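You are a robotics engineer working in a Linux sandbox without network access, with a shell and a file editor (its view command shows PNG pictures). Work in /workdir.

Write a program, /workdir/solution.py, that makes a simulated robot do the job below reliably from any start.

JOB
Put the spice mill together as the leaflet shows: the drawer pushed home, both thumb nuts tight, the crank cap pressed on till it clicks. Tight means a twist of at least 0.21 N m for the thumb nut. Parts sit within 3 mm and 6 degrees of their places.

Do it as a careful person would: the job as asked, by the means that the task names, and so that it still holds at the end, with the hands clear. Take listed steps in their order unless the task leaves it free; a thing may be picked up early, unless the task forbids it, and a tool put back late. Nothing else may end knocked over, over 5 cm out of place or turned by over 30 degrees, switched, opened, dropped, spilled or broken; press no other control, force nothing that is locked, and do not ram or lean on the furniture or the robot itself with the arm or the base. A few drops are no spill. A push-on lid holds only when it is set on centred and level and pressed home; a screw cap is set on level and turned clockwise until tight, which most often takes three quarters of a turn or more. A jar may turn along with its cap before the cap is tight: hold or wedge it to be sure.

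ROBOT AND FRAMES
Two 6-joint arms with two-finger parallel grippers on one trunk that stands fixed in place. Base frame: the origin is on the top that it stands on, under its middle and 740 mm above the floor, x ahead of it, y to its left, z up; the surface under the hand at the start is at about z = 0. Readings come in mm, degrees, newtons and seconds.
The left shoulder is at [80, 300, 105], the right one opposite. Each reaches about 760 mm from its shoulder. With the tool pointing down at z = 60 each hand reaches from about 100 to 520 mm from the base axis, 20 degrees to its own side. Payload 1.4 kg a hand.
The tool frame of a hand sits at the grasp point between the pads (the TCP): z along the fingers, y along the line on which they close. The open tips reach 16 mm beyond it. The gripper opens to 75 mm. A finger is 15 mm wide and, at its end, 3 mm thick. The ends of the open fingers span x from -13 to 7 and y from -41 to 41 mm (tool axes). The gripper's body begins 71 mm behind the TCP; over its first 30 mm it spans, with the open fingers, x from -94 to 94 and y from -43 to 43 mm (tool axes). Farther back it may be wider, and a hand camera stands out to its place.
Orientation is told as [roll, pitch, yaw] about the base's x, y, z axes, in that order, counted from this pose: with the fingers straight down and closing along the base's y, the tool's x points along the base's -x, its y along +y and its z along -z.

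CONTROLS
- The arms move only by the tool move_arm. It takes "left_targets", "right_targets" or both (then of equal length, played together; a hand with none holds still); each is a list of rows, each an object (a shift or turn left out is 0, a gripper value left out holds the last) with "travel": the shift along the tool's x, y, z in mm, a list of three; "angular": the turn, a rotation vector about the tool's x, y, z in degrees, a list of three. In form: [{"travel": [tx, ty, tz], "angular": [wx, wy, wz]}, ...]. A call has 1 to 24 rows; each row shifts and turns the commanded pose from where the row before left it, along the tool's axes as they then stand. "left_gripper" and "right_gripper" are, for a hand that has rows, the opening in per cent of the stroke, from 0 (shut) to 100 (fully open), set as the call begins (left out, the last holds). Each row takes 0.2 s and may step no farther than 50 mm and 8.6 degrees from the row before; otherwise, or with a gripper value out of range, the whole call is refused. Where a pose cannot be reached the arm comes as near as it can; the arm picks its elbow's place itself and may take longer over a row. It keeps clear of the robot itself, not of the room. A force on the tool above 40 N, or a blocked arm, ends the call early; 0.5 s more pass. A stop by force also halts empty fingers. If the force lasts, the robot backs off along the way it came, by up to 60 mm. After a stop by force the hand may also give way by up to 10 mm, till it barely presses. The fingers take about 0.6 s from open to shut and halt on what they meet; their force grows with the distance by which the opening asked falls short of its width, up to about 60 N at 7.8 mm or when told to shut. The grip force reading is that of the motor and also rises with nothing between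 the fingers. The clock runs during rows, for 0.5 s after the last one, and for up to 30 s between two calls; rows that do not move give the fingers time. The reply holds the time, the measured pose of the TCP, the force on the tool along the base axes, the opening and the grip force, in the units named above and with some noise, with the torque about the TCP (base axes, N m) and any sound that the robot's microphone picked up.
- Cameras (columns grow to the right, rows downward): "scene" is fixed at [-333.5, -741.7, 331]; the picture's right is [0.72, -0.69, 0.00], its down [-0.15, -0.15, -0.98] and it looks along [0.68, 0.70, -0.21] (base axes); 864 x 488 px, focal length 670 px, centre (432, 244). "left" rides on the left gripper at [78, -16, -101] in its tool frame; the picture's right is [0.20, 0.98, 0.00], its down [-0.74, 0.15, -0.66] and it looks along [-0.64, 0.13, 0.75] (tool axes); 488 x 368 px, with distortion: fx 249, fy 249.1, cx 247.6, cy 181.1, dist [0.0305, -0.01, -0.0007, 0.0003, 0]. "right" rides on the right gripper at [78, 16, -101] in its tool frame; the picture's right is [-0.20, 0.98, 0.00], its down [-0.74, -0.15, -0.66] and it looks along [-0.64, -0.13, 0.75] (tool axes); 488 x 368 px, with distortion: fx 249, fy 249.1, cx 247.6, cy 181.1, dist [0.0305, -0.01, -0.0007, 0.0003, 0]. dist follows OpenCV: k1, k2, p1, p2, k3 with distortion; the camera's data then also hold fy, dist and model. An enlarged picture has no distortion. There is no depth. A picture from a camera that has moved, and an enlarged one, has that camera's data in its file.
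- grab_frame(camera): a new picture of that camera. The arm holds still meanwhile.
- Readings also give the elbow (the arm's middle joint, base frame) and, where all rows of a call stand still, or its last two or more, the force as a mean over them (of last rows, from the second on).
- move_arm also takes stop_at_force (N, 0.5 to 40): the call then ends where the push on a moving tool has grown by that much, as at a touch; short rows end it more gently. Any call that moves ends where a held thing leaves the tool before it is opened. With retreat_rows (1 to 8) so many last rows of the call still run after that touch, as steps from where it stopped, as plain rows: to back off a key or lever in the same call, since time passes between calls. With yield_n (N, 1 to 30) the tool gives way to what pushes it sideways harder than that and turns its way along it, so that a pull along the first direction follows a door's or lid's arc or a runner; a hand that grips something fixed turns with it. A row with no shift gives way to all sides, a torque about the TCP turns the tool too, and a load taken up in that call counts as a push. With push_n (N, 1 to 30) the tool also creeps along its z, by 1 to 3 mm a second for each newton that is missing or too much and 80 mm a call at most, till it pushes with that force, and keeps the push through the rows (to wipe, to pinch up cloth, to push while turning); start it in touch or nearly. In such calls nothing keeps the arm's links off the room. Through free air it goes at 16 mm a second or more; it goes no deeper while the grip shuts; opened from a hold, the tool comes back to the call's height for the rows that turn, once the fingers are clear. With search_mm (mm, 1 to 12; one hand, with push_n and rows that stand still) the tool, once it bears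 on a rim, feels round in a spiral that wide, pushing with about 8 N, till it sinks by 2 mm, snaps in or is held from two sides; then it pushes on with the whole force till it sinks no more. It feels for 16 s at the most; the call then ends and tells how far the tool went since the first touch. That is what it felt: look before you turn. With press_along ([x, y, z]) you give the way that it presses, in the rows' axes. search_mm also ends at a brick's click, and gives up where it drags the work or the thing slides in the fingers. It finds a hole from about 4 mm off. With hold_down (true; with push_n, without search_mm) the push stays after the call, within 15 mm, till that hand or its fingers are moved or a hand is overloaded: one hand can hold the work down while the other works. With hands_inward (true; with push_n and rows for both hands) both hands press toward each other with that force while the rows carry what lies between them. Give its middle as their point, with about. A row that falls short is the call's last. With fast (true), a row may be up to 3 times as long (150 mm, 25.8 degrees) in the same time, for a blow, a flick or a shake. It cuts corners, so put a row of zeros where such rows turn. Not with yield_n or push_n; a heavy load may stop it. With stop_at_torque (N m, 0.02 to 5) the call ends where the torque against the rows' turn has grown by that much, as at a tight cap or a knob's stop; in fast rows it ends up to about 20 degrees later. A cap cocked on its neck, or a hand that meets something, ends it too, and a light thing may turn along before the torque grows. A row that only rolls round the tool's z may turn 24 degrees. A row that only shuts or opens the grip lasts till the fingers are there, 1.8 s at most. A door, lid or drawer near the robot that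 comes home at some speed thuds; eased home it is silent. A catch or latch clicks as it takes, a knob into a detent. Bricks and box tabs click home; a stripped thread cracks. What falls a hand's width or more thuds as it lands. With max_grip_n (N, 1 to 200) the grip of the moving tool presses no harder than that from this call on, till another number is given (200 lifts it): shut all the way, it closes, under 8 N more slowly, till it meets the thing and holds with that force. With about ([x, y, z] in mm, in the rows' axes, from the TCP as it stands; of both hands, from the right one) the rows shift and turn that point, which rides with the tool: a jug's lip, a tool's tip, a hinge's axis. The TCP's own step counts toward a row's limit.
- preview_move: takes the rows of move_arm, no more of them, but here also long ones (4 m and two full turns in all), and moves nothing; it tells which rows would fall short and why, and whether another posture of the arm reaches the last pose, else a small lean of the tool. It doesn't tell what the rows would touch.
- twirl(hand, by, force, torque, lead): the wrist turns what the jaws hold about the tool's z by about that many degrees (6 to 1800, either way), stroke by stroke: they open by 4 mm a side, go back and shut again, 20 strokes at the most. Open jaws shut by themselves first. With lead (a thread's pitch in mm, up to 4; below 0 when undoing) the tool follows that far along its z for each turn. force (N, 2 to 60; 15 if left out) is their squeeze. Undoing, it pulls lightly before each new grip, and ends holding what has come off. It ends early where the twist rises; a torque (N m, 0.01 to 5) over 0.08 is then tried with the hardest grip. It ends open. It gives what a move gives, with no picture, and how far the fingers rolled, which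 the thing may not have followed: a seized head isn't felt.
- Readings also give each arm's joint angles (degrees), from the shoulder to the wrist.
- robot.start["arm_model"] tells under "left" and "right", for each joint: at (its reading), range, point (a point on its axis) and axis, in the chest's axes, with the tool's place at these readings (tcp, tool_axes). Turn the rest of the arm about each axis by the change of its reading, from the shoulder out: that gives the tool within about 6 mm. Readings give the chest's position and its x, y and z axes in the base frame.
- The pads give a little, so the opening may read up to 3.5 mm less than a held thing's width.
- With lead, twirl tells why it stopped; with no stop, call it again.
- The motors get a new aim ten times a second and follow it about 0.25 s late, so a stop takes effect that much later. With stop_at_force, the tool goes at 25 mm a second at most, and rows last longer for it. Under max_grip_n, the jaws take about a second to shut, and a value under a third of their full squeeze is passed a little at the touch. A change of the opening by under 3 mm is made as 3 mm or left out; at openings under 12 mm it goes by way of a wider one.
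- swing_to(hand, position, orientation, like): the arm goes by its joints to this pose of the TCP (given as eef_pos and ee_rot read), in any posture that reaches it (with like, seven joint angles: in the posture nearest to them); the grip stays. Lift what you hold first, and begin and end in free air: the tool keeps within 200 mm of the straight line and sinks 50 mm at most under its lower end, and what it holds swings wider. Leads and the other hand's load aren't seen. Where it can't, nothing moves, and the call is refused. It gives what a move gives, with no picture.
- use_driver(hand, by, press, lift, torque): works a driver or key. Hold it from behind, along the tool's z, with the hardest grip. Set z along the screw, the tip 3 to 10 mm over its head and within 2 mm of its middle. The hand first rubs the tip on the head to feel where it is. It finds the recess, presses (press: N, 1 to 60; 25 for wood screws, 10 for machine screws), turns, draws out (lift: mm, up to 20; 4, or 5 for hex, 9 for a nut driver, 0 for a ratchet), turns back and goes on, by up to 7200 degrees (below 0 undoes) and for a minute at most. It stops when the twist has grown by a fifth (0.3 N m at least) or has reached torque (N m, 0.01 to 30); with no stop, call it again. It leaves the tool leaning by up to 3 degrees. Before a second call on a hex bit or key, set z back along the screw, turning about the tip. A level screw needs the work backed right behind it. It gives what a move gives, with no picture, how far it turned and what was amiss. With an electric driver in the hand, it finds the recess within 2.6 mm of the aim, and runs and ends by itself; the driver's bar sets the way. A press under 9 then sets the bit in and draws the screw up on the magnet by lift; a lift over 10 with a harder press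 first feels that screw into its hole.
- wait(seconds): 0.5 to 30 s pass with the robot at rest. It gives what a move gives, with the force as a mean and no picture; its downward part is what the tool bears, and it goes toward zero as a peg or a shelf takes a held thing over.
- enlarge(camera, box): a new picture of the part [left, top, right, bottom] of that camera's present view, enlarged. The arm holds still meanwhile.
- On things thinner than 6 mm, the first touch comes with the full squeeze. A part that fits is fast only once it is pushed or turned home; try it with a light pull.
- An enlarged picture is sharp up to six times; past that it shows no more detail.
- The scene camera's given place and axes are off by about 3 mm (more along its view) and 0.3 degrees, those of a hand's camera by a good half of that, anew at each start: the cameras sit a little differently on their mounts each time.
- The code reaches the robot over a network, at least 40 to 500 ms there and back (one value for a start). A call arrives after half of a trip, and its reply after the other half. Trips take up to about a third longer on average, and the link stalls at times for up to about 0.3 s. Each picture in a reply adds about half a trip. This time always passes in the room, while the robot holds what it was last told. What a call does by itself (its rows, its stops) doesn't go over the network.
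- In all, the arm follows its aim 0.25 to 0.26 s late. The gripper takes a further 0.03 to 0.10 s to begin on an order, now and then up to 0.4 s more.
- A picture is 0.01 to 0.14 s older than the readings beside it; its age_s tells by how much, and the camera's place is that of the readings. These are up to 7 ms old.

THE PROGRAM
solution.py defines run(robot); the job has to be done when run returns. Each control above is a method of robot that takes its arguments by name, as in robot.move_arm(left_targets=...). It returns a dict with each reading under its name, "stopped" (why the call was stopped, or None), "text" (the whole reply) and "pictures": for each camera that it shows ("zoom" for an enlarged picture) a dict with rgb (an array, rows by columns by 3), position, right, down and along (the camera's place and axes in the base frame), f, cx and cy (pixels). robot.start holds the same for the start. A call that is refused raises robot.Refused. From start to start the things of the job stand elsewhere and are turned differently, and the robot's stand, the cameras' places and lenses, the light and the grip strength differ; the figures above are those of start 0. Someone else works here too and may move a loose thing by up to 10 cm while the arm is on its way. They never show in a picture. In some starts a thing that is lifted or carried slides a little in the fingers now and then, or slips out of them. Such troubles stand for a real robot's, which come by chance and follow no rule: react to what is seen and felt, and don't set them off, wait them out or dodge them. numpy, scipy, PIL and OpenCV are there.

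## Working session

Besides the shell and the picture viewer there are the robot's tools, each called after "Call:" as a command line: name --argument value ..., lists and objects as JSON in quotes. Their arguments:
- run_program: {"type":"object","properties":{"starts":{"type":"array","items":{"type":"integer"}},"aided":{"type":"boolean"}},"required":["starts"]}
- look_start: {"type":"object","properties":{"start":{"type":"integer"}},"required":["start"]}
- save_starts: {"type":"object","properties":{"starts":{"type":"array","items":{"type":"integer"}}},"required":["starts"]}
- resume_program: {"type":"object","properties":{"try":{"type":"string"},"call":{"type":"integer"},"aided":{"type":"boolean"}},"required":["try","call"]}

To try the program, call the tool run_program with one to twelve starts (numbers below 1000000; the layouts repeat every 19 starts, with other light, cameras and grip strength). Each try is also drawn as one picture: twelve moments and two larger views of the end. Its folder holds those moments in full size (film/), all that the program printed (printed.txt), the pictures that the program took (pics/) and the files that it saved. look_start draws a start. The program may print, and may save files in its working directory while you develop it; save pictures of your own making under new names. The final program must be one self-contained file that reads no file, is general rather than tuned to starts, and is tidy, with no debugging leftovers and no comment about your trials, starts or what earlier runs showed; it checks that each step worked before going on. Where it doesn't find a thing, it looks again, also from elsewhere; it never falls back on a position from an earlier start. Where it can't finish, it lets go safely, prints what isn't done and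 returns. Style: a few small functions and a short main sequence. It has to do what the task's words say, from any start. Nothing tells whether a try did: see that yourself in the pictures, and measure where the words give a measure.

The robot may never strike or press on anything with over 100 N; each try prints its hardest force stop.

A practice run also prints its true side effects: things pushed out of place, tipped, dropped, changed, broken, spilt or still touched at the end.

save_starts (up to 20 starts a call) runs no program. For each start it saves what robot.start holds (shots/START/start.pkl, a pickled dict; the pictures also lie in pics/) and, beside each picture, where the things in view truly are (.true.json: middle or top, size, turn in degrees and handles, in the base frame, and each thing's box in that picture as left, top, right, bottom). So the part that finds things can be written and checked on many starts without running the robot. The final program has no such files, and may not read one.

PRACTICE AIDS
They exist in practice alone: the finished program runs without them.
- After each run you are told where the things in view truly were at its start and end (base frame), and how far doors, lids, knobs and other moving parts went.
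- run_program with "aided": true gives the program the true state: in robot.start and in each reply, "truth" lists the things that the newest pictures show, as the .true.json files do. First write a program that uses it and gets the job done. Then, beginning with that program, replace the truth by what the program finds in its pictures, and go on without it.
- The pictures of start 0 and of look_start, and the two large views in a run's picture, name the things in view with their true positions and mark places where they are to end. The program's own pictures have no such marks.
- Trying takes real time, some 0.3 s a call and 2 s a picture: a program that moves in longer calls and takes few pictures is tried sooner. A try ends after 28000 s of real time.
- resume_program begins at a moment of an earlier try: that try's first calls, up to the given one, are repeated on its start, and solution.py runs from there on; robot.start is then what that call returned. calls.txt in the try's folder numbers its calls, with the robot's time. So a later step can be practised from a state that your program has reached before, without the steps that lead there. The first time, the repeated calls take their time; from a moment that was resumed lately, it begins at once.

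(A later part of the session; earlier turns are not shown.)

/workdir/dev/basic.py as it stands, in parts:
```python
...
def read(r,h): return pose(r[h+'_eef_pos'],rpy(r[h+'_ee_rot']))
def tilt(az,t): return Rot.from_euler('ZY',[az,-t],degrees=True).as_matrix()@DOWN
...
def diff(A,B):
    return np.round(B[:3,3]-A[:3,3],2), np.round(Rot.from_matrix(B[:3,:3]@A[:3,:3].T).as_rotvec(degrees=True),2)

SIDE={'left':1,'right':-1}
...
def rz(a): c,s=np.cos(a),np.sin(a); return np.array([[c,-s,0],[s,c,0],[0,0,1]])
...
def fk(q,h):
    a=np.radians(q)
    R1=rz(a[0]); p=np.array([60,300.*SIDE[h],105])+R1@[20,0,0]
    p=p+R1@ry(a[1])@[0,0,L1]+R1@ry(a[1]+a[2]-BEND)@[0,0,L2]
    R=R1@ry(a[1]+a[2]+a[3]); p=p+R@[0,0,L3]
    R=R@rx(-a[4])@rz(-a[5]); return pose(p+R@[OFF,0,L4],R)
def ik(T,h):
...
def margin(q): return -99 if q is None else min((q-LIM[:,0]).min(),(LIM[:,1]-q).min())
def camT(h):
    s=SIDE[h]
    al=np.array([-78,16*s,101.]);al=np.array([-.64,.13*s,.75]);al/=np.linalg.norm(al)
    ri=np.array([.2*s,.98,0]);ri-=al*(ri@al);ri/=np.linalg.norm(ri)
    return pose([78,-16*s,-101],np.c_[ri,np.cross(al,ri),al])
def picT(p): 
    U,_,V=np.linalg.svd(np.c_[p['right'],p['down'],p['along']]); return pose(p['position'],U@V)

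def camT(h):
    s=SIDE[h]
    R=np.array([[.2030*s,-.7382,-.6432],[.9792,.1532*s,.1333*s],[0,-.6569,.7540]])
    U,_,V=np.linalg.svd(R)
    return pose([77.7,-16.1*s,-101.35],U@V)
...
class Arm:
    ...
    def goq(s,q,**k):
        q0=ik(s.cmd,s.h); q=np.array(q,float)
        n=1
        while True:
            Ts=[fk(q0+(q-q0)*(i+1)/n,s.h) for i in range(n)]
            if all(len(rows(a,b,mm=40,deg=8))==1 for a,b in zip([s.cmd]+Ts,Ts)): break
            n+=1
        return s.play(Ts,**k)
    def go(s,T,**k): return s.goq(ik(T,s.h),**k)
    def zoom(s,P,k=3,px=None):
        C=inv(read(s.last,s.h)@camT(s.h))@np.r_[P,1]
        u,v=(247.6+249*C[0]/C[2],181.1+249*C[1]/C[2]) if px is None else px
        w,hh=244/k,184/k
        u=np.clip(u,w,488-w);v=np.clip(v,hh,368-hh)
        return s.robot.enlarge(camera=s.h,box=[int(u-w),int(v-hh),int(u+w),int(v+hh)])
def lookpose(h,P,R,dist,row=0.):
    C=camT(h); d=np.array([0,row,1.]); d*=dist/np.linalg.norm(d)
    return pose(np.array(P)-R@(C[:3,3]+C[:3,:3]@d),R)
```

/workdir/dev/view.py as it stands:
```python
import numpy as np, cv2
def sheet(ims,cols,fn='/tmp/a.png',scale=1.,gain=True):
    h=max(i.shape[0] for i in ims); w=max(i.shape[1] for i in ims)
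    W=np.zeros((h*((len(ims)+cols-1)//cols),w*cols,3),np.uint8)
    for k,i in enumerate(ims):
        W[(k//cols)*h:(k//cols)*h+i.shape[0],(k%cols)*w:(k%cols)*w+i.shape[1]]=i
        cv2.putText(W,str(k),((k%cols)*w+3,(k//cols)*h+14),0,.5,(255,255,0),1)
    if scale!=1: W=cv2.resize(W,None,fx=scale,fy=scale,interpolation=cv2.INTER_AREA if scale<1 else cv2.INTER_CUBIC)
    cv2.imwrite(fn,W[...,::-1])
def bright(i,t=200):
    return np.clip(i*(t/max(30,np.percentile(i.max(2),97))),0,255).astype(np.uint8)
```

View /tmp/a.png

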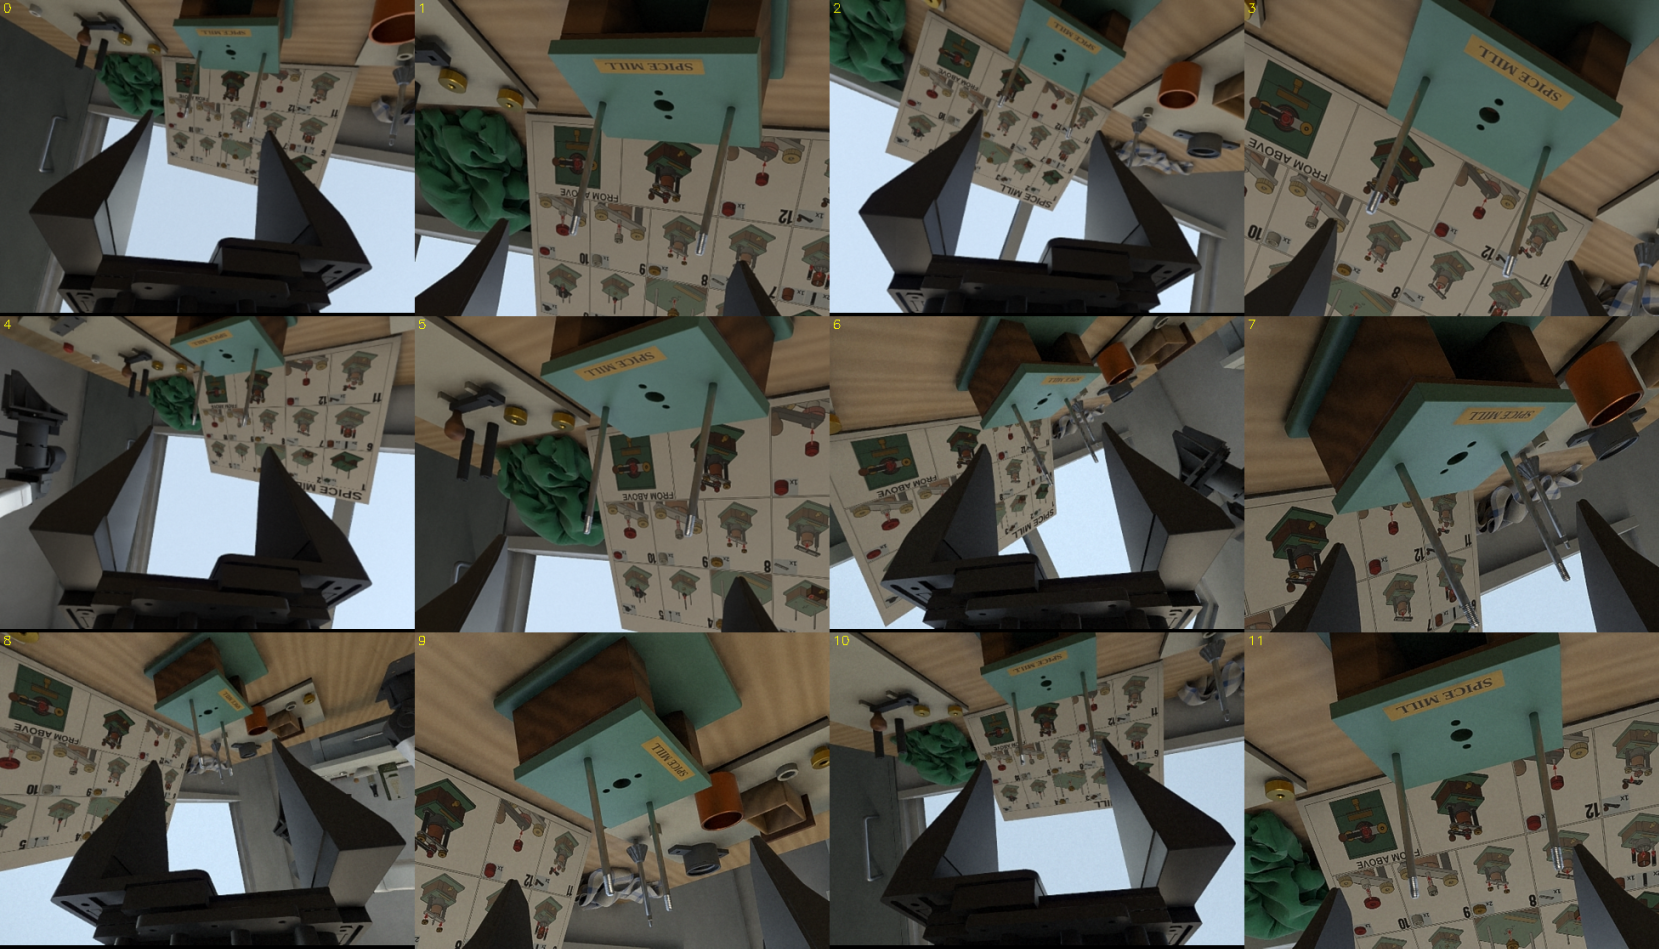

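```bash
cd /workdir; cat > /tmp/t.py <<'E'
import sys,json; sys.path.insert(0,'/workdir/dev')
from basic import *
np.set_printoptions(precision=1,suppress=True,linewidth=160)
p=json.load(open('runs/002_start3/pics/006_zoom.json'))
T=picT(p)
def bp(u,v,z):
    d=T[:3,:3]@[(u-864-p['cx'])/p['f'],(v-976-p['cy'])/p['f'],1]
    return T[:3,3]+d*(z-T[2,3])/d[2]
print(bp(1152,1108,175),bp(1369,1050,175))
for z in (65,70,75,80): print(z,bp(1175,1183,z),bp(1374,1128,z))
for n,pts in dict(top=[(1113,1083), (1381,1013), (1442,1226), (1170,1299)],hole=[(1275,1153),(1259,1153),(1291,1153),(1267,1122), (1284,1183)],label=[(1223,1243), (1368,1207), (1376,1237), (1231,1274)]).items():
    print(n,[bp(*x,72) for x in pts])
print(bp(1192,1410,12),bp(1475,1333,12),bp(1115,1118,12))
E
python3 /tmp/t.py
cat > solution.py <<'E'
import sys
sys.path.insert(0,'/workdir/dev')
from basic import *
def run(robot):
    rng=np.random.default_rng(1)
    th={}
    for t in robot.start['truth']: th[(t['name'],tuple(t['centre']))]=t
    data=[]
    arms={h:Arm(robot,h) for h in SIDE}
    for h,a in arms.items(): a.go(fk([0,-10,100,60,0,0],h))
    for t in th.values():
        if 'board' in t['name'] or 'size' not in t or 'body' in t['name']: continue
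        h='left' if t['name'] in ('spice drawer','brass bush','burr shaft','ring burr','copper hopper') else 'right'
        a=arms[h]; M=np.array(t['centre']); sz=max(t['size'])
        for want in (85,60,40,25):
          for tries in range(3000):
            R=tilt(rng.uniform(-180,180),rng.uniform(0,45))@rz(np.radians(rng.uniform(-180,180)))
            dist=rng.uniform(200,230+tries/15)
            T=lookpose(h,M,R,dist,rng.uniform(-.45,-.25))
            c=(T@camT(h))[:3,3]
            if abs(np.degrees(np.arcsin((c-M)[2]/dist))-want)>5+tries/150: continue
            q=ik(T,h)
            if margin(q)<3: continue
            q0=ik(a.cmd,h); ok=True
            for u in np.linspace(0,1,15):
                X=fk(q0+(q-q0)*u,h)
                for p in ([0,40,16],[0,-40,16],[95,0,-100],[-94,40,-71],[-94,-40,-71]):
                    w=(X@np.r_[p,1])[:3]
                    if w[2]<(205 if w[0]>260 and abs(w[1]-(th_y(th)))<110 else 170 if h=='left' and w[0]>350 else 115 if w[0]>350 else 90) or w[0]>520: ok=False
            if ok: break
          if not ok or margin(q)<3: continue
          r=a.goq(q)
          g=robot.grab_frame(camera=h)
          z=a.zoom(M,min(3.5,1.3*dist/(sz+25)))
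          data.append(dict(h=h,t=t,cmd=a.cmd,r={k:v for k,v in r.items() if k!='pictures'},pics=[g['pictures'][h],z['pictures']['zoom']]))
        a.go(fk([0,-10,100,60,0,0],h))
    pickle.dump(data,open('data.pkl','wb'))
def th_y(th):
    return [t['centre'][1] for t in th.values() if t['name']=='cream burr board'][0]-300
E
```

```text
[385.7   3.9 175. ] [385.7 -90.8 175. ]
65 [387.4   5.   65. ] [388.  -91.2  65. ]
70 [385.7   4.9  70. ] [386.4 -90.9  70. ]
75 [384.1   4.8  75. ] [384.7 -90.5  75. ]
80 [382.4   4.7  80. ] [383.1 -90.2  80. ]
top [array([440.4,  20.6,  72. ]), array([ 439.8, -109.2,   72. ]), array([ 331.4, -108.1,   72. ]), array([332. ,  20.7,  72. ])]
hole [array([386.5, -43.3,  72. ]), array([388.5, -36.2,  72. ]), array([384.5, -50.5,  72. ]), array([402.2, -43.6,  72. ]), array([371.3, -43.6,  72. ])]
label [array([351.1,  -9.2,  72. ]), array([349.5, -77.8,  72. ]), array([334.7, -77.5,  72. ]), array([335.9,  -9. ,  72. ])]
[293.1  26.3  12. ] [ 292.4 -113.8   12. ] [445.4  26.2  12. ]
```

Call:
run_program --starts '[8,11]' --aided true

```text
start 8: the program ran to its end; ended at 121 s after 76 calls; force stops 0; side effects: none; picture: runs/005_start8/film.png
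truly, at the start (base frame, mm): spice drawer middle [257.0, 170.0, 35.0], turned -79.0 degrees; brass bush middle [210.0, -37.0, 9.0], turned 72.0 degrees; burr shaft middle [507.0, 0.0, 78.0], turned -19.0 degrees; ring burr middle [483.0, 241.0, 28.0], turned -158.0 degrees; copper hopper middle [377.0, 167.0, 36.0], turned 94.0 degrees; black pillar middle [473.0, -510.0, 48.0], turned -90.0 degrees; black pillar middle [473.0, -570.0, 48.0], turned -90.0 degrees; bridge bar middle [273.0, -460.0, 24.0], turned -90.0 degrees; white spacer middle [420.0, -580.0, 19.0], turned 27.0 degrees; red grind ring middle [166.0, -594.0, 5.0], turned -82.0 degrees; mill crank middle [408.0, -450.0, 41.0], turned -90.0 degrees; thumb nut middle [350.0, -409.0, 19.0], turned 67.0 degrees; thumb nut middle [339.0, -501.0, 19.0], turned 138.0 degrees; red crank cap middle [508.0, -562.0, 21.0], turned -64.0 degrees; cream burr board middle [373.0, 110.0, 14.0], turned -90.0 degrees; cream parts board middle [373.0, -490.0, 13.0], turned -90.0 degrees
truly, at the end (base frame, mm): spice drawer middle [257.0, 170.0, 35.0], turned -79.0 degrees; brass bush middle [210.0, -37.0, 9.0], turned 72.0 degrees; burr shaft middle [507.0, 0.0, 78.0], turned -19.0 degrees; ring burr middle [483.0, 241.0, 28.0], turned -158.0 degrees; copper hopper middle [377.0, 167.0, 36.0], turned 94.0 degrees; black pillar middle [473.0, -510.0, 48.0], turned -90.0 degrees; black pillar middle [473.0, -570.0, 48.0], turned -90.0 degrees; bridge bar middle [273.0, -460.0, 24.0], turned -90.0 degrees; white spacer middle [420.0, -580.0, 19.0], turned 27.0 degrees; red grind ring middle [166.0, -594.0, 5.0], turned -82.0 degrees; mill crank middle [408.0, -450.0, 41.0], turned -90.0 degrees; thumb nut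 middle [350.0, -409.0, 19.0], turned 67.0 degrees; thumb nut middle [339.0, -501.0, 19.0], turned 138.0 degrees; red crank cap middle [508.0, -562.0, 21.0], turned -64.0 degrees; mill body middle [371.0, -190.0, 87.0], turned -90.0 degrees; cream burr board middle [373.0, 110.0, 14.0], turned -90.0 degrees

start 11: the program ran to its end; ended at 258 s after 182 calls; force stops 0; side effects: none; picture: runs/005_start11/film.png
truly, at the start (base frame, mm): spice drawer middle [327.0, 431.0, 35.0], turned 142.0 degrees; brass bush middle [197.0, 317.0, 9.0], turned -126.0 degrees; burr shaft middle [507.0, 201.0, 16.0], turned -156.0 degrees; ring burr middle [491.0, 432.0, 31.0], turned 73.0 degrees; copper hopper middle [373.0, 300.0, 36.0], turned -90.0 degrees; black pillar middle [473.0, -260.0, 48.0], turned -90.0 degrees; black pillar middle [473.0, -320.0, 48.0], turned -90.0 degrees; bridge bar middle [273.0, -210.0, 24.0], turned -90.0 degrees; white spacer middle [505.0, -243.0, 19.0], turned 64.0 degrees; red grind ring middle [175.0, -237.0, 5.0], turned 143.0 degrees; mill crank middle [408.0, -200.0, 41.0], turned -90.0 degrees; thumb nut middle [307.0, -121.0, 19.0], turned 165.0 degrees; thumb nut middle [477.0, -88.0, 7.0], turned 110.0 degrees; red crank cap middle [508.0, -174.0, 21.0], turned 162.0 degrees; cream parts board middle [373.0, -240.0, 13.0], turned -90.0 degrees; cream burr board middle [373.0, 360.0, 14.0], turned -90.0 degrees
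truly, at the end (base frame, mm): spice drawer middle [327.0, 431.0, 35.0], turned 142.0 degrees; brass bush middle [197.0, 317.0, 9.0], turned -126.0 degrees; burr shaft middle [507.0, 201.0, 16.0], turned -156.0 degrees; ring burr middle [491.0, 432.0, 31.0], turned 73.0 degrees; copper hopper middle [373.0, 300.0, 36.0], turned -90.0 degrees; black pillar middle [473.0, -260.0, 48.0], turned -90.0 degrees; black pillar middle [473.0, -320.0, 48.0], turned -90.0 degrees; bridge bar middle [273.0, -210.0, 24.0], turned -90.0 degrees; white spacer middle [505.0, -243.0, 19.0], turned 64.0 degrees; red grind ring middle [175.0, -237.0, 5.0], turned 143.0 degrees; mill crank middle [408.0, -200.0, 41.0], turned -90.0 degrees; thumb nut middle [307.0, -121.0, 19.0], turned 165.0 degrees; thumb nut middle [477.0, -88.0, 7.0], turned 110.0 degrees; red crank cap middle [508.0, -174.0, 21.0], turned 162.0 degrees; cream burr board middle [373.0, 360.0, 14.0], turned -90.0 degrees; cream parts board middle [373.0, -240.0, 13.0], turned -90.0 degrees
```

```bash
cd /workdir; python3 -c "
import sys; sys.path.insert(0,'dev')
from view import *
import pickle
d=pickle.load(open('runs/005_start11/data.pkl','rb'))
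print([(i,x['t']['name'][:10]) for i,x in enumerate(d)])
sheet([bright(x['pics'][1]['rgb'],170) for x in d[:16]],4,scale=.9)
sheet([bright(x['pics'][1]['rgb'],170) for x in d[16:32]],4,'/tmp/b.png',scale=.9)
sheet([bright(x['pics'][1]['rgb'],170) for x in d[32:]],4,'/tmp/c.png',scale=.9)
d=pickle.load(open('runs/005_start8/data.pkl','rb'))
print([(i,x['t']['name'][:10]) for i,x in enumerate(d)])
"
```

```text
[(0, 'spice draw'), (1, 'spice draw'), (2, 'spice draw'), (3, 'spice draw'), (4, 'brass bush'), (5, 'brass bush'), (6, 'brass bush'), (7, 'burr shaft'), (8, 'burr shaft'), (9, 'burr shaft'), (10, 'burr shaft'), (11, 'ring burr'), (12, 'ring burr'), (13, 'ring burr'), (14, 'ring burr'), (15, 'copper hop'), (16, 'copper hop'), (17, 'copper hop'), (18, 'copper hop'), (19, 'black pill'), (20, 'black pill'), (21, 'black pill'), (22, 'black pill'), (23, 'black pill'), (24, 'black pill'), (25, 'black pill'), (26, 'black pill'), (27, 'bridge bar'), (28, 'bridge bar'), (29, 'bridge bar'), (30, 'bridge bar'), (31, 'white spac'), (32, 'white spac'), (33, 'white spac'), (34, 'white spac'), (35, 'red grind '), (36, 'red grind '), (37, 'red grind '), (38, 'red grind '), (39, 'mill crank'), (40, 'mill crank'), (41, 'mill crank'), (42, 'mill crank'), (43, 'thumb nut'), (44, 'thumb nut'), (45, 'thumb nut'), (46, 'thumb nut'), (47, 'thumb nut'), (48, 'thumb nut'), (49, 'thumb nut'), (50, 'thumb nut'), (51, 'red crank '), (52, 'red crank '), (53, 'red crank '), (54, 'red crank ')]
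[(0, 'spice draw'), (1, 'spice draw'), (2, 'spice draw'), (3, 'spice draw'), (4, 'brass bush'), (5, 'brass bush'), (6, 'brass bush'), (7, 'brass bush'), (8, 'burr shaft'), (9, 'burr shaft'), (10, 'burr shaft'), (11, 'burr shaft'), (12, 'ring burr'), (13, 'ring burr'), (14, 'ring burr'), (15, 'ring burr'), (16, 'copper hop'), (17, 'copper hop'), (18, 'copper hop'), (19, 'copper hop')]
```

View /tmp/a.png

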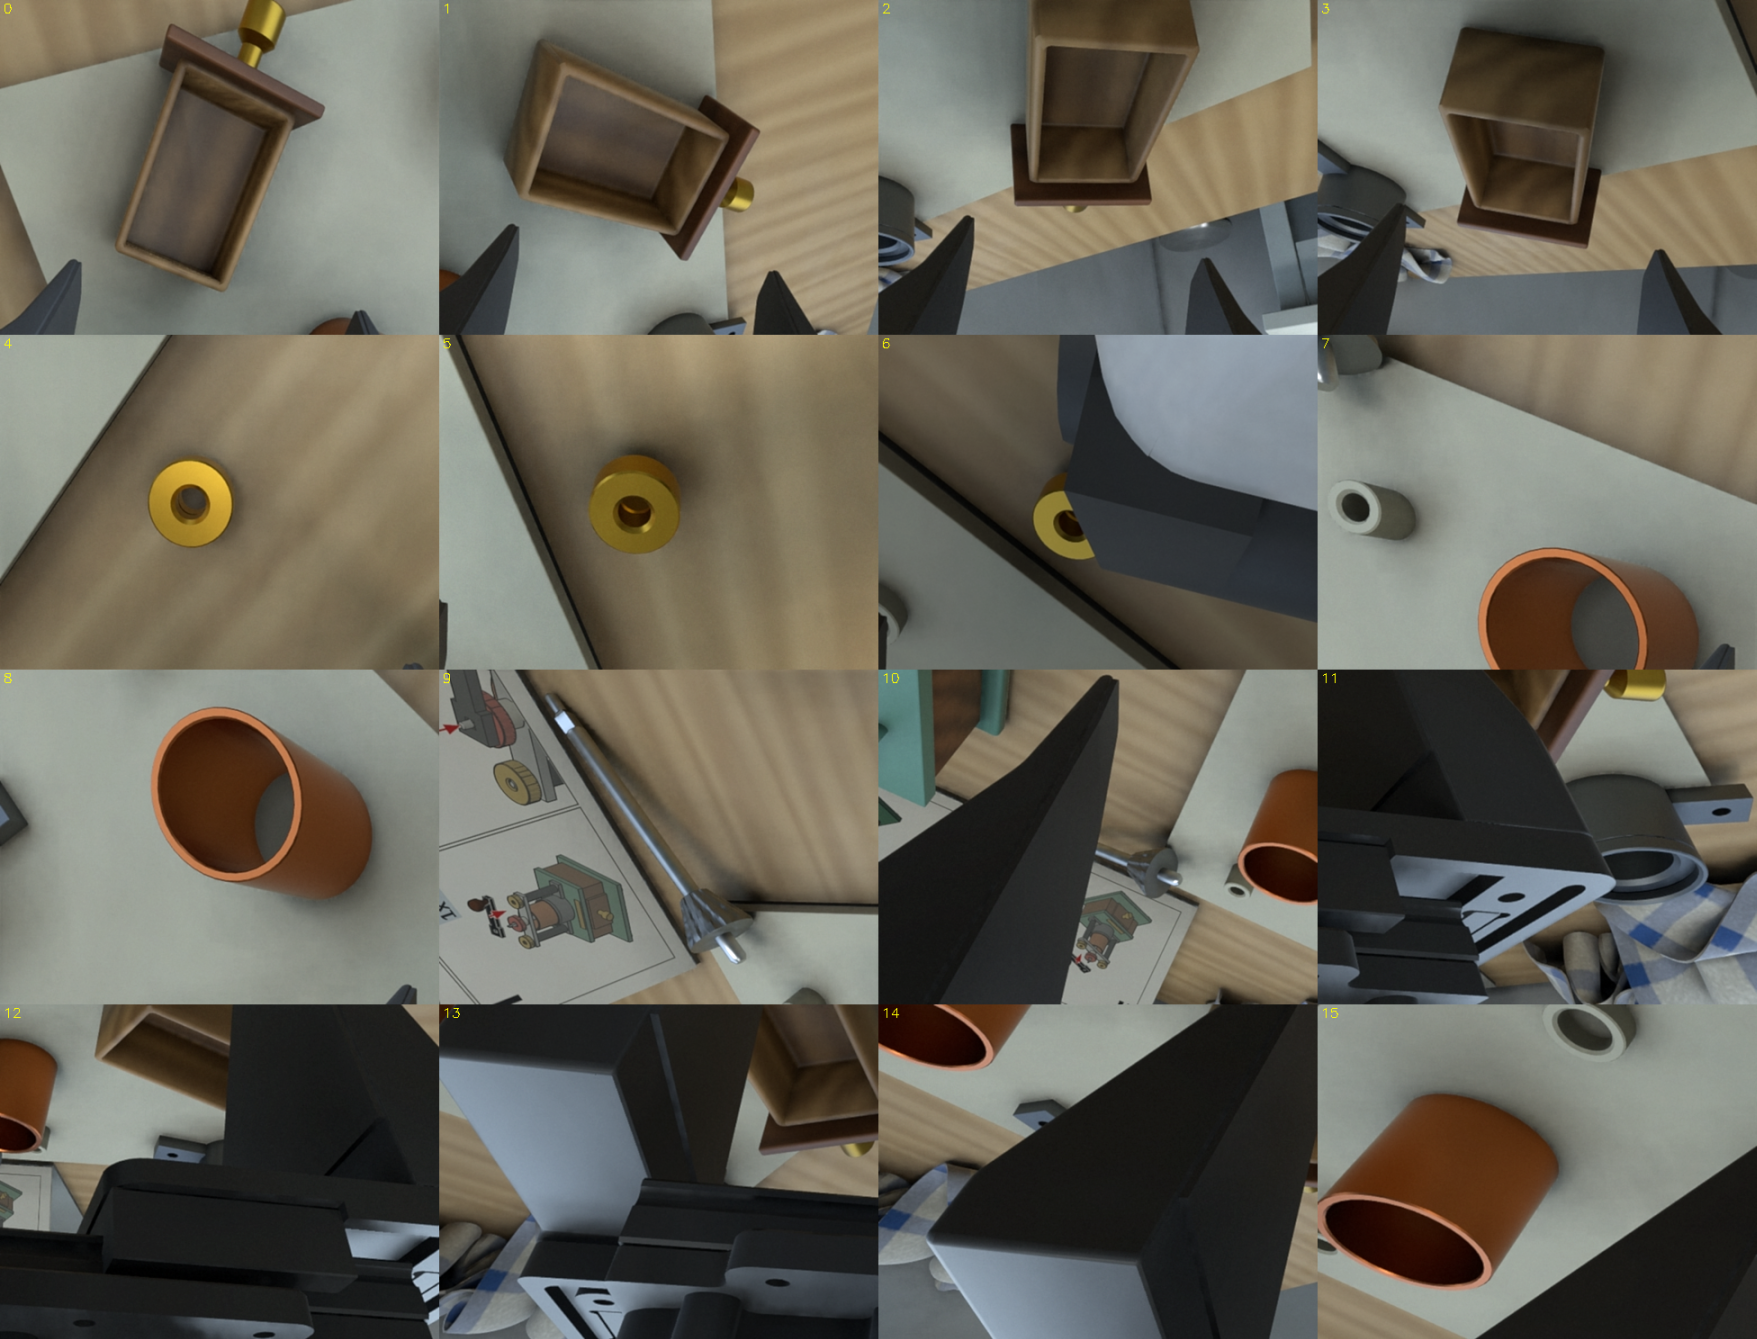

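View /tmp/b.png

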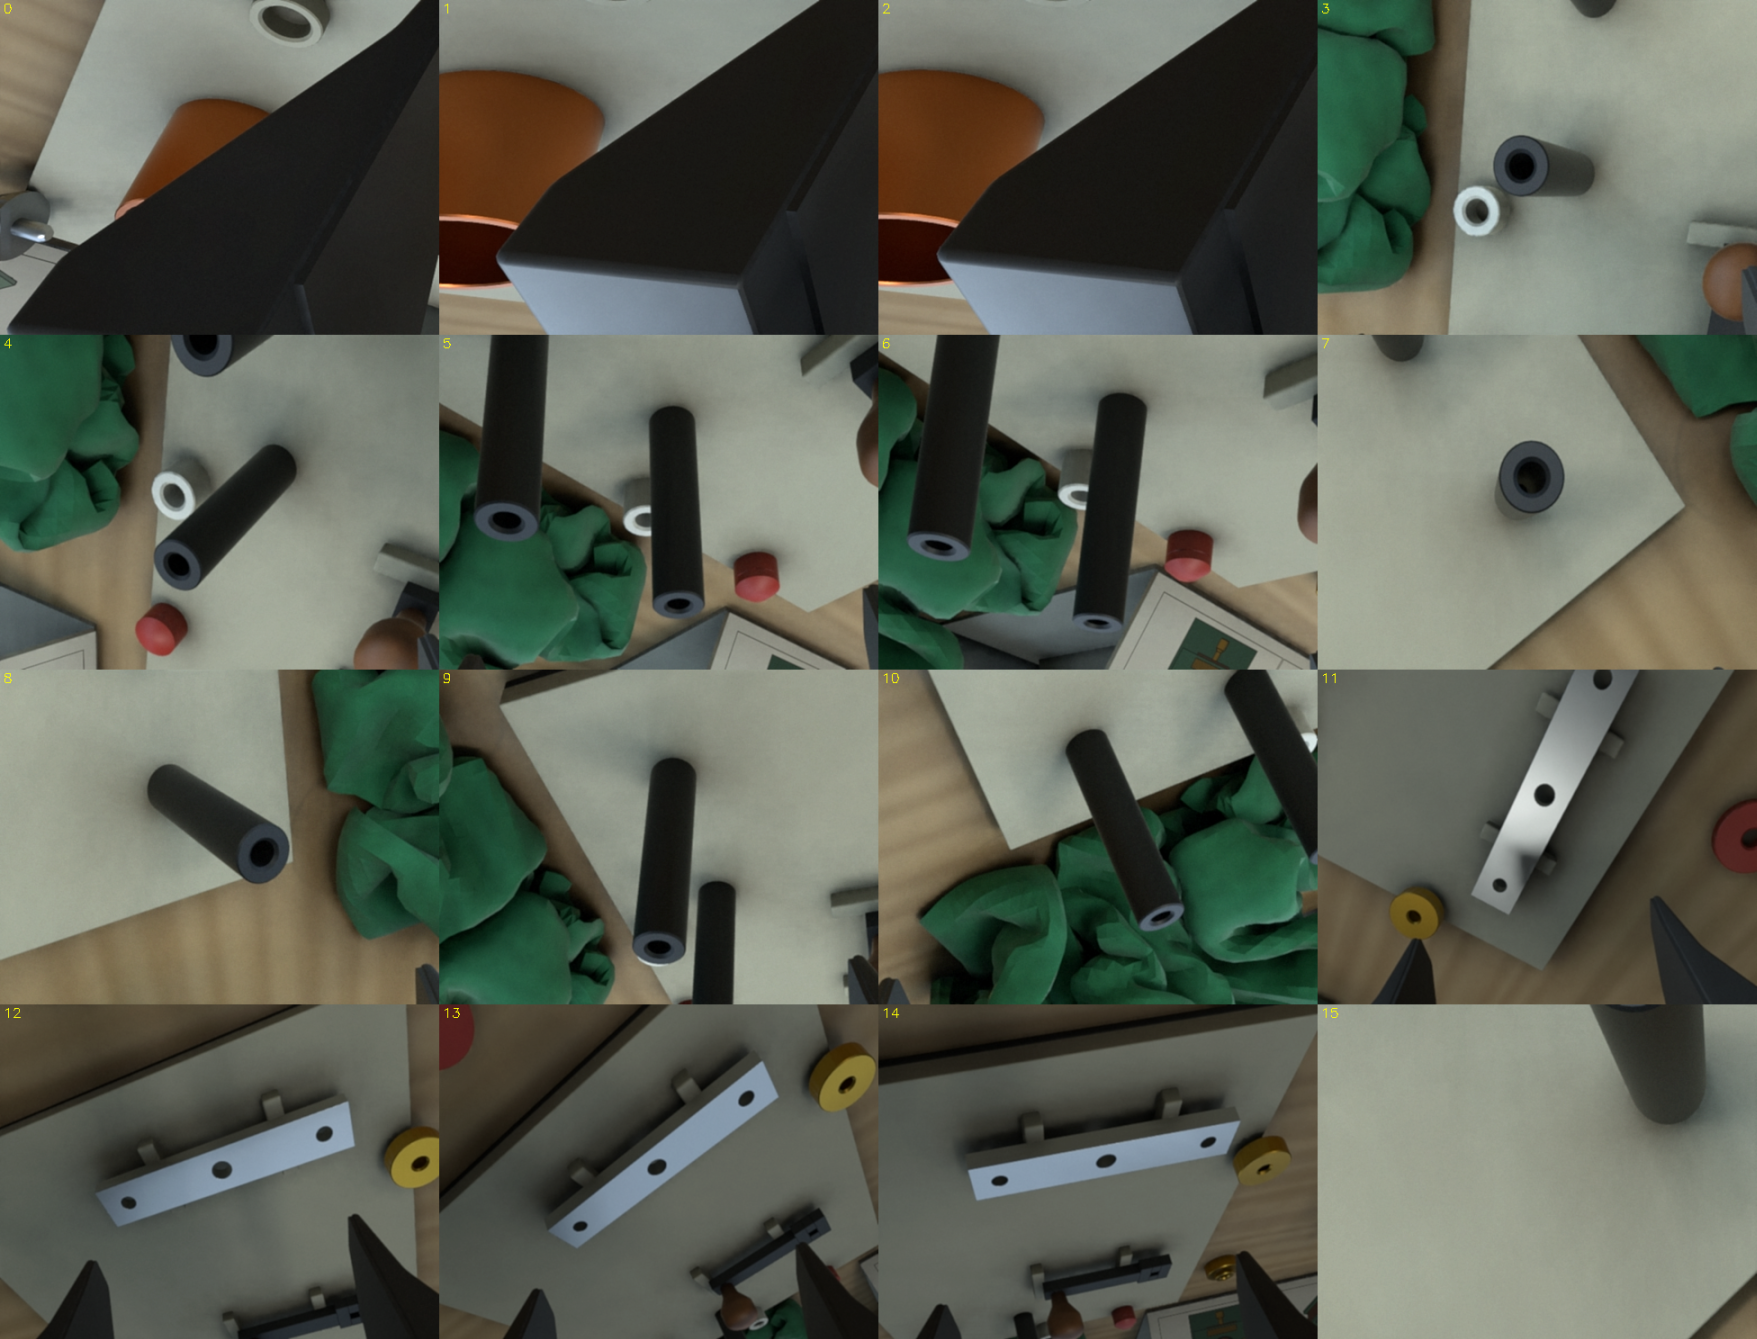

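View /tmp/c.png

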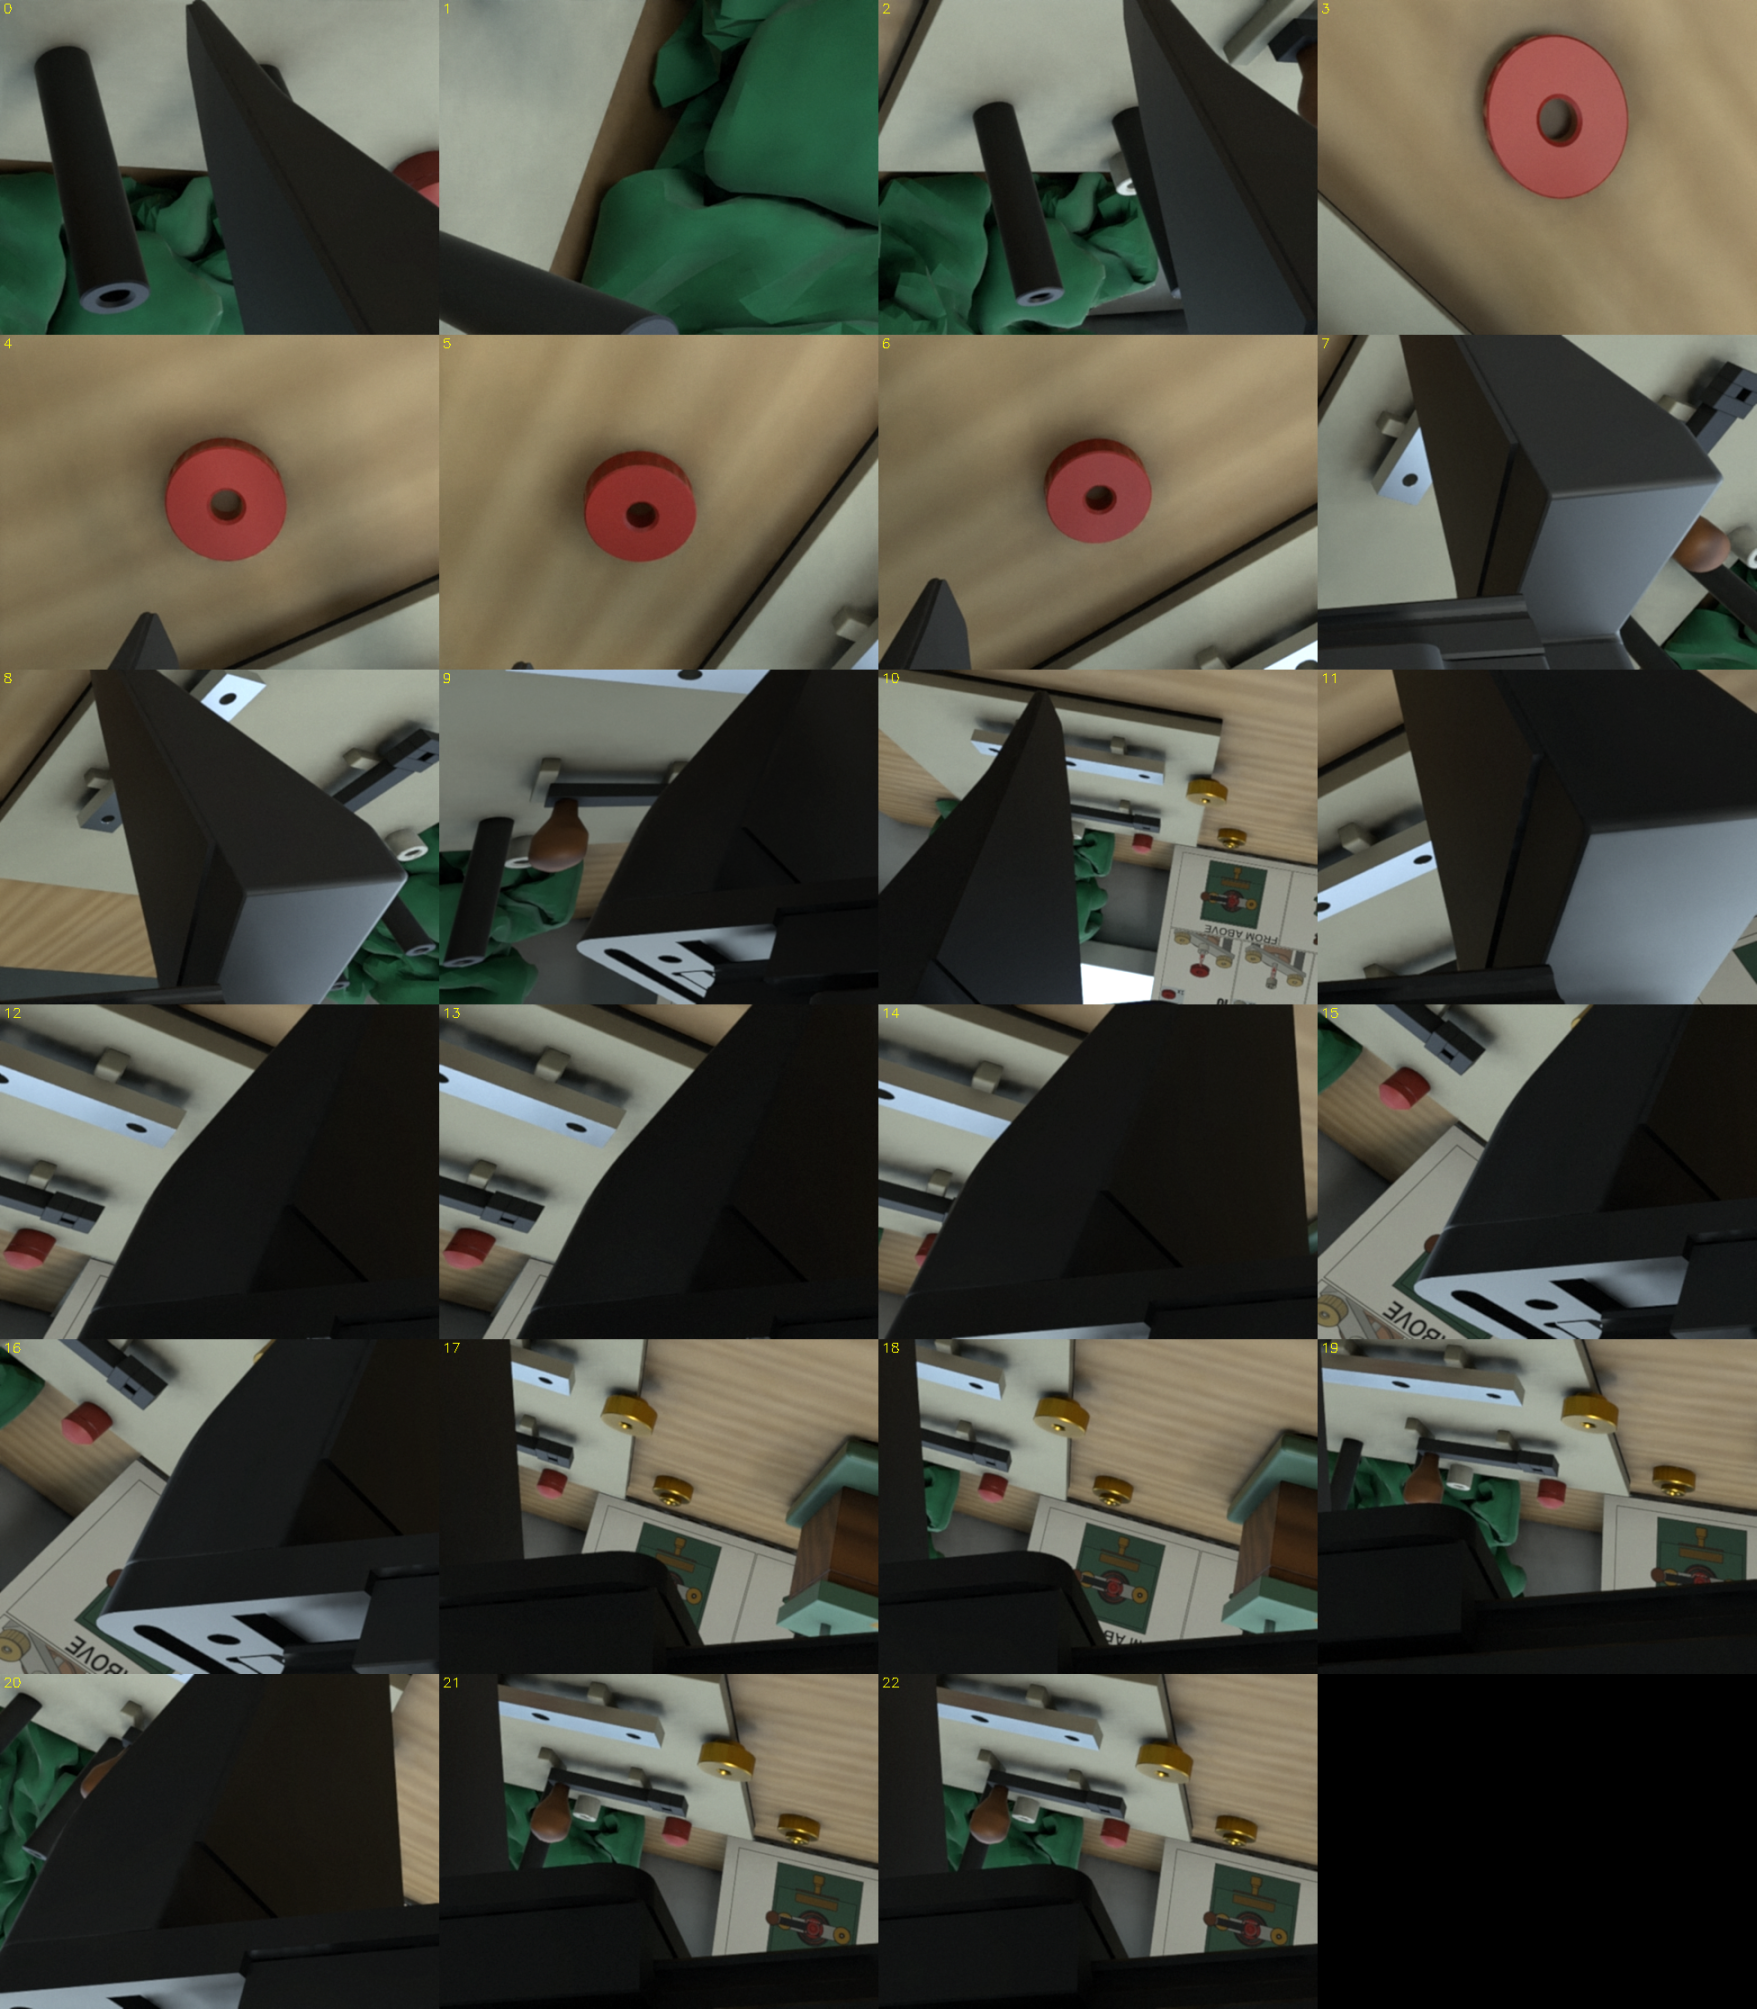

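```bash
cd /workdir; cat runs/005_start11/printed.txt | head; cat runs/005_start8/printed.txt | head; cat > /tmp/t.py <<'E'
import sys; sys.path.insert(0,'dev')
from basic import *
d=pickle.load(open('runs/005_start11/data.pkl','rb'))
for i,x in enumerate(d):
    h=x['h']
    if i<20 or 28<i<42: print(i,*diff(x['cmd'],read(x['r'],h)),ik(x['cmd'],h).round(0),[k for k in x['r'] if 'left_' not in k and 'right_' not in k and k not in('stopped','text','clock','chest position','chest axes') and 'allow' not in k])
print(d[7]['r']['text'][-400:])
E
python3 /tmp/t.py
```

```text
0 [ 2.62 -0.58  1.78] [-0.54 -0.58  0.47] [  -3.  -27.  125.   67.   20. -113.] ['truth']
1 [-4.04 -0.97 -1.06] [-0.3   0.94 -0.76] [  3.  -5. 110.  65.  22. -24.] ['truth']
2 [ 0.68 -1.77 -0.58] [-0.36  0.77 -0.92] [  6. -11. 117.  56.  31.  41.] ['truth']
3 [-0.8  -0.48  0.58] [-0.11  0.56  0.22] [ 18. -38. 139.  43.  10.  23.] ['truth']
4 [1.83 1.88 1.54] [ 0.88 -0.21 -1.14] [ 51. -39. 134.  84. -15.  69.] ['truth']
5 [-3.12 -1.17 -1.47] [-0.37  0.84  0.52] [ 11. -34. 130.  77.   5.  54.] ['truth']
6 [11.53 -6.62  0.18] [-9.69 12.13 22.66] [ 50. -57. 134.  85. -24. -40.] ['left hand out of reach, approached as far as the arm can', 'truth']
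7 [-187.83   75.25  -83.12] [-14.66  13.03  27.78] [ -1.  26.  58.  85. -17.  72.] ['truth']
8 [-183.8    54.91  -68.54] [-14.94  12.04  26.95] [  1.  -4. 100.  56. -16.  93.] ['truth']
9 [-137.89   36.6   -40.73] [-15.55  12.57  27.7 ] [-30.  -9.  93.  68.  17.  67.] ['truth']
10 [-181.2    -7.2   -61.16] [-18.2   14.55  48.72] [ -7.  -5.  83.  79.  -6. -29.] ['left hand out of reach, approached as far as the arm can', 'truth']
11 [-292.69   -9.51 -100.32] [-17.49  16.45  32.56] [  8.  18.  65.  83.  10. -90.] ['truth']
12 [-295.04  -16.12  -93.66] [-16.73  16.44  31.64] [ 14.  16.  67.  79.  -2. -67.] ['truth']
13 [-267.71  -18.76  -78.51] [-17.41  15.51  32.03] [ 7. 17. 68. 79. 11. -8.] ['truth']
14 [-217.9   -25.06  -44.41] [-17.4   28.02  21.24] [ 10. -24. 118.  45.   8.  14.] ['left hand out of reach, approached as far as the arm can', 'truth']
15 [-228.94   28.9   -61.37] [ 21.26   2.74 -50.57] [ 16.  -2.  94.  80. -13.  83.] ['left hand out of reach, approached as far as the arm can', 'truth']
16 [-213.83   16.57  -36.56] [ 3.71  0.95 55.66] [  3.   3.  90.  80.  -6. -26.] ['left hand out of reach, approached as far as the arm can', 'truth']
17 [-203.33   61.88   -7.5 ] [-15.72  15.93  35.88] [-24.  -7. 116.  55.  33.  27.] ['left hand out of reach, approached as far as the arm can', 'truth']
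18 [-189.67   52.72   -1.4 ] [-12.21  27.2   33.1 ] [-21. -20. 129.  43.  30.  26.] ['left hand out of reach, approached as far as the arm can', 'truth']
19 [-2.26 -2.22 -0.21] [ 0.72 -0.12 -0.73] [ 28.  25.  77.  77. -27.  82.] ['truth']
29 [0.61 0.85 0.94] [0.05 0.31 0.31] [ 25. -38. 132.  61.  -6. -44.] ['truth']
30 [ 9.04 19.59  0.76] [  8.04  13.69 -26.03] [ -0. -60. 139.  67.  21.  37.] ['right hand out of reach, approached as far as the arm can', 'truth']
31 [-34.82 -97.62 -76.97] [  7.44  14.49 -25.43] [-12.  15.  88.  62.  21. -82.] ['truth']
32 [-27.38 -93.97 -73.47] [  8.55  14.19 -26.3 ] [ 7. 14. 82. 64.  5. 46.] ['truth']
33 [-21.13 -84.84 -70.21] [  7.39  15.09 -25.45] [ -6.   4. 100.  49.  16. -36.] ['truth']
34 [-45.67 -67.04 -72.12] [  8.03  15.46 -26.02] [-7.  2. 95. 64. 17. 62.] ['truth']
35 [28.01 12.28  1.53] [  8.48  13.22 -26.25] [ 46. -10. 118.  83.  -2.  43.] ['truth']
36 [15.27 33.34 10.06] [  8.16  14.61 -25.09] [ 26. -34. 131.  76.   1.  -7.] ['truth']
37 [24.76 38.58 13.29] [  8.43  14.61 -25.59] [ 53. -49. 134.  82. -22. -69.] ['truth']
38 [-5.   60.22 17.5 ] [  2.88  28.4  -54.43] [ -6. -59. 137.  83.  21.  44.] ['right hand out of reach, approached as far as the arm can', 'truth']
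39 [-266.54   60.51  -33.84] [-3.17 -0.38 27.83] [ -8.  11.  96.  69.  25. -72.] ['right hand out of reach, approached as far as the arm can', 'truth']
40 [-286.42   53.81  -39.56] [ 0.29  1.2  31.39] [ 12.  17.  82.  80.  -3. -98.] ['right hand out of reach, approached as far as the arm can', 'truth']
41 [-277.84   54.9   -36.47] [-3.67 12.82  0.17] [ 4.  7. 93. 66. 22. 46.] ['right hand out of reach, approached as far as the arm can', 'truth']
ht_ee_rot: [0.2, -29.5, 0.1]
right_force: [0.5, 0.1, 1.0]
right_ft_torque: [0.01, 0.04, -0.05]
right_finger_gap: 75.0
right_finger_force: 0.0
right_joint angles: [0.4, -10.0, 0.0, 100.1, 60.4, 90.0, 0.3]
right_elbow: [33.9, -300.1, 364.9]
left joints allow a turn about the tool's z of: [210.0, -40.0]
chest position: [-0.1, 0.0, 105.0]
chest axes: [[1.0, 0.0, 0.0], [0.0, 1.0, 0.0], [0.0, 0.0, 1.0]]
```

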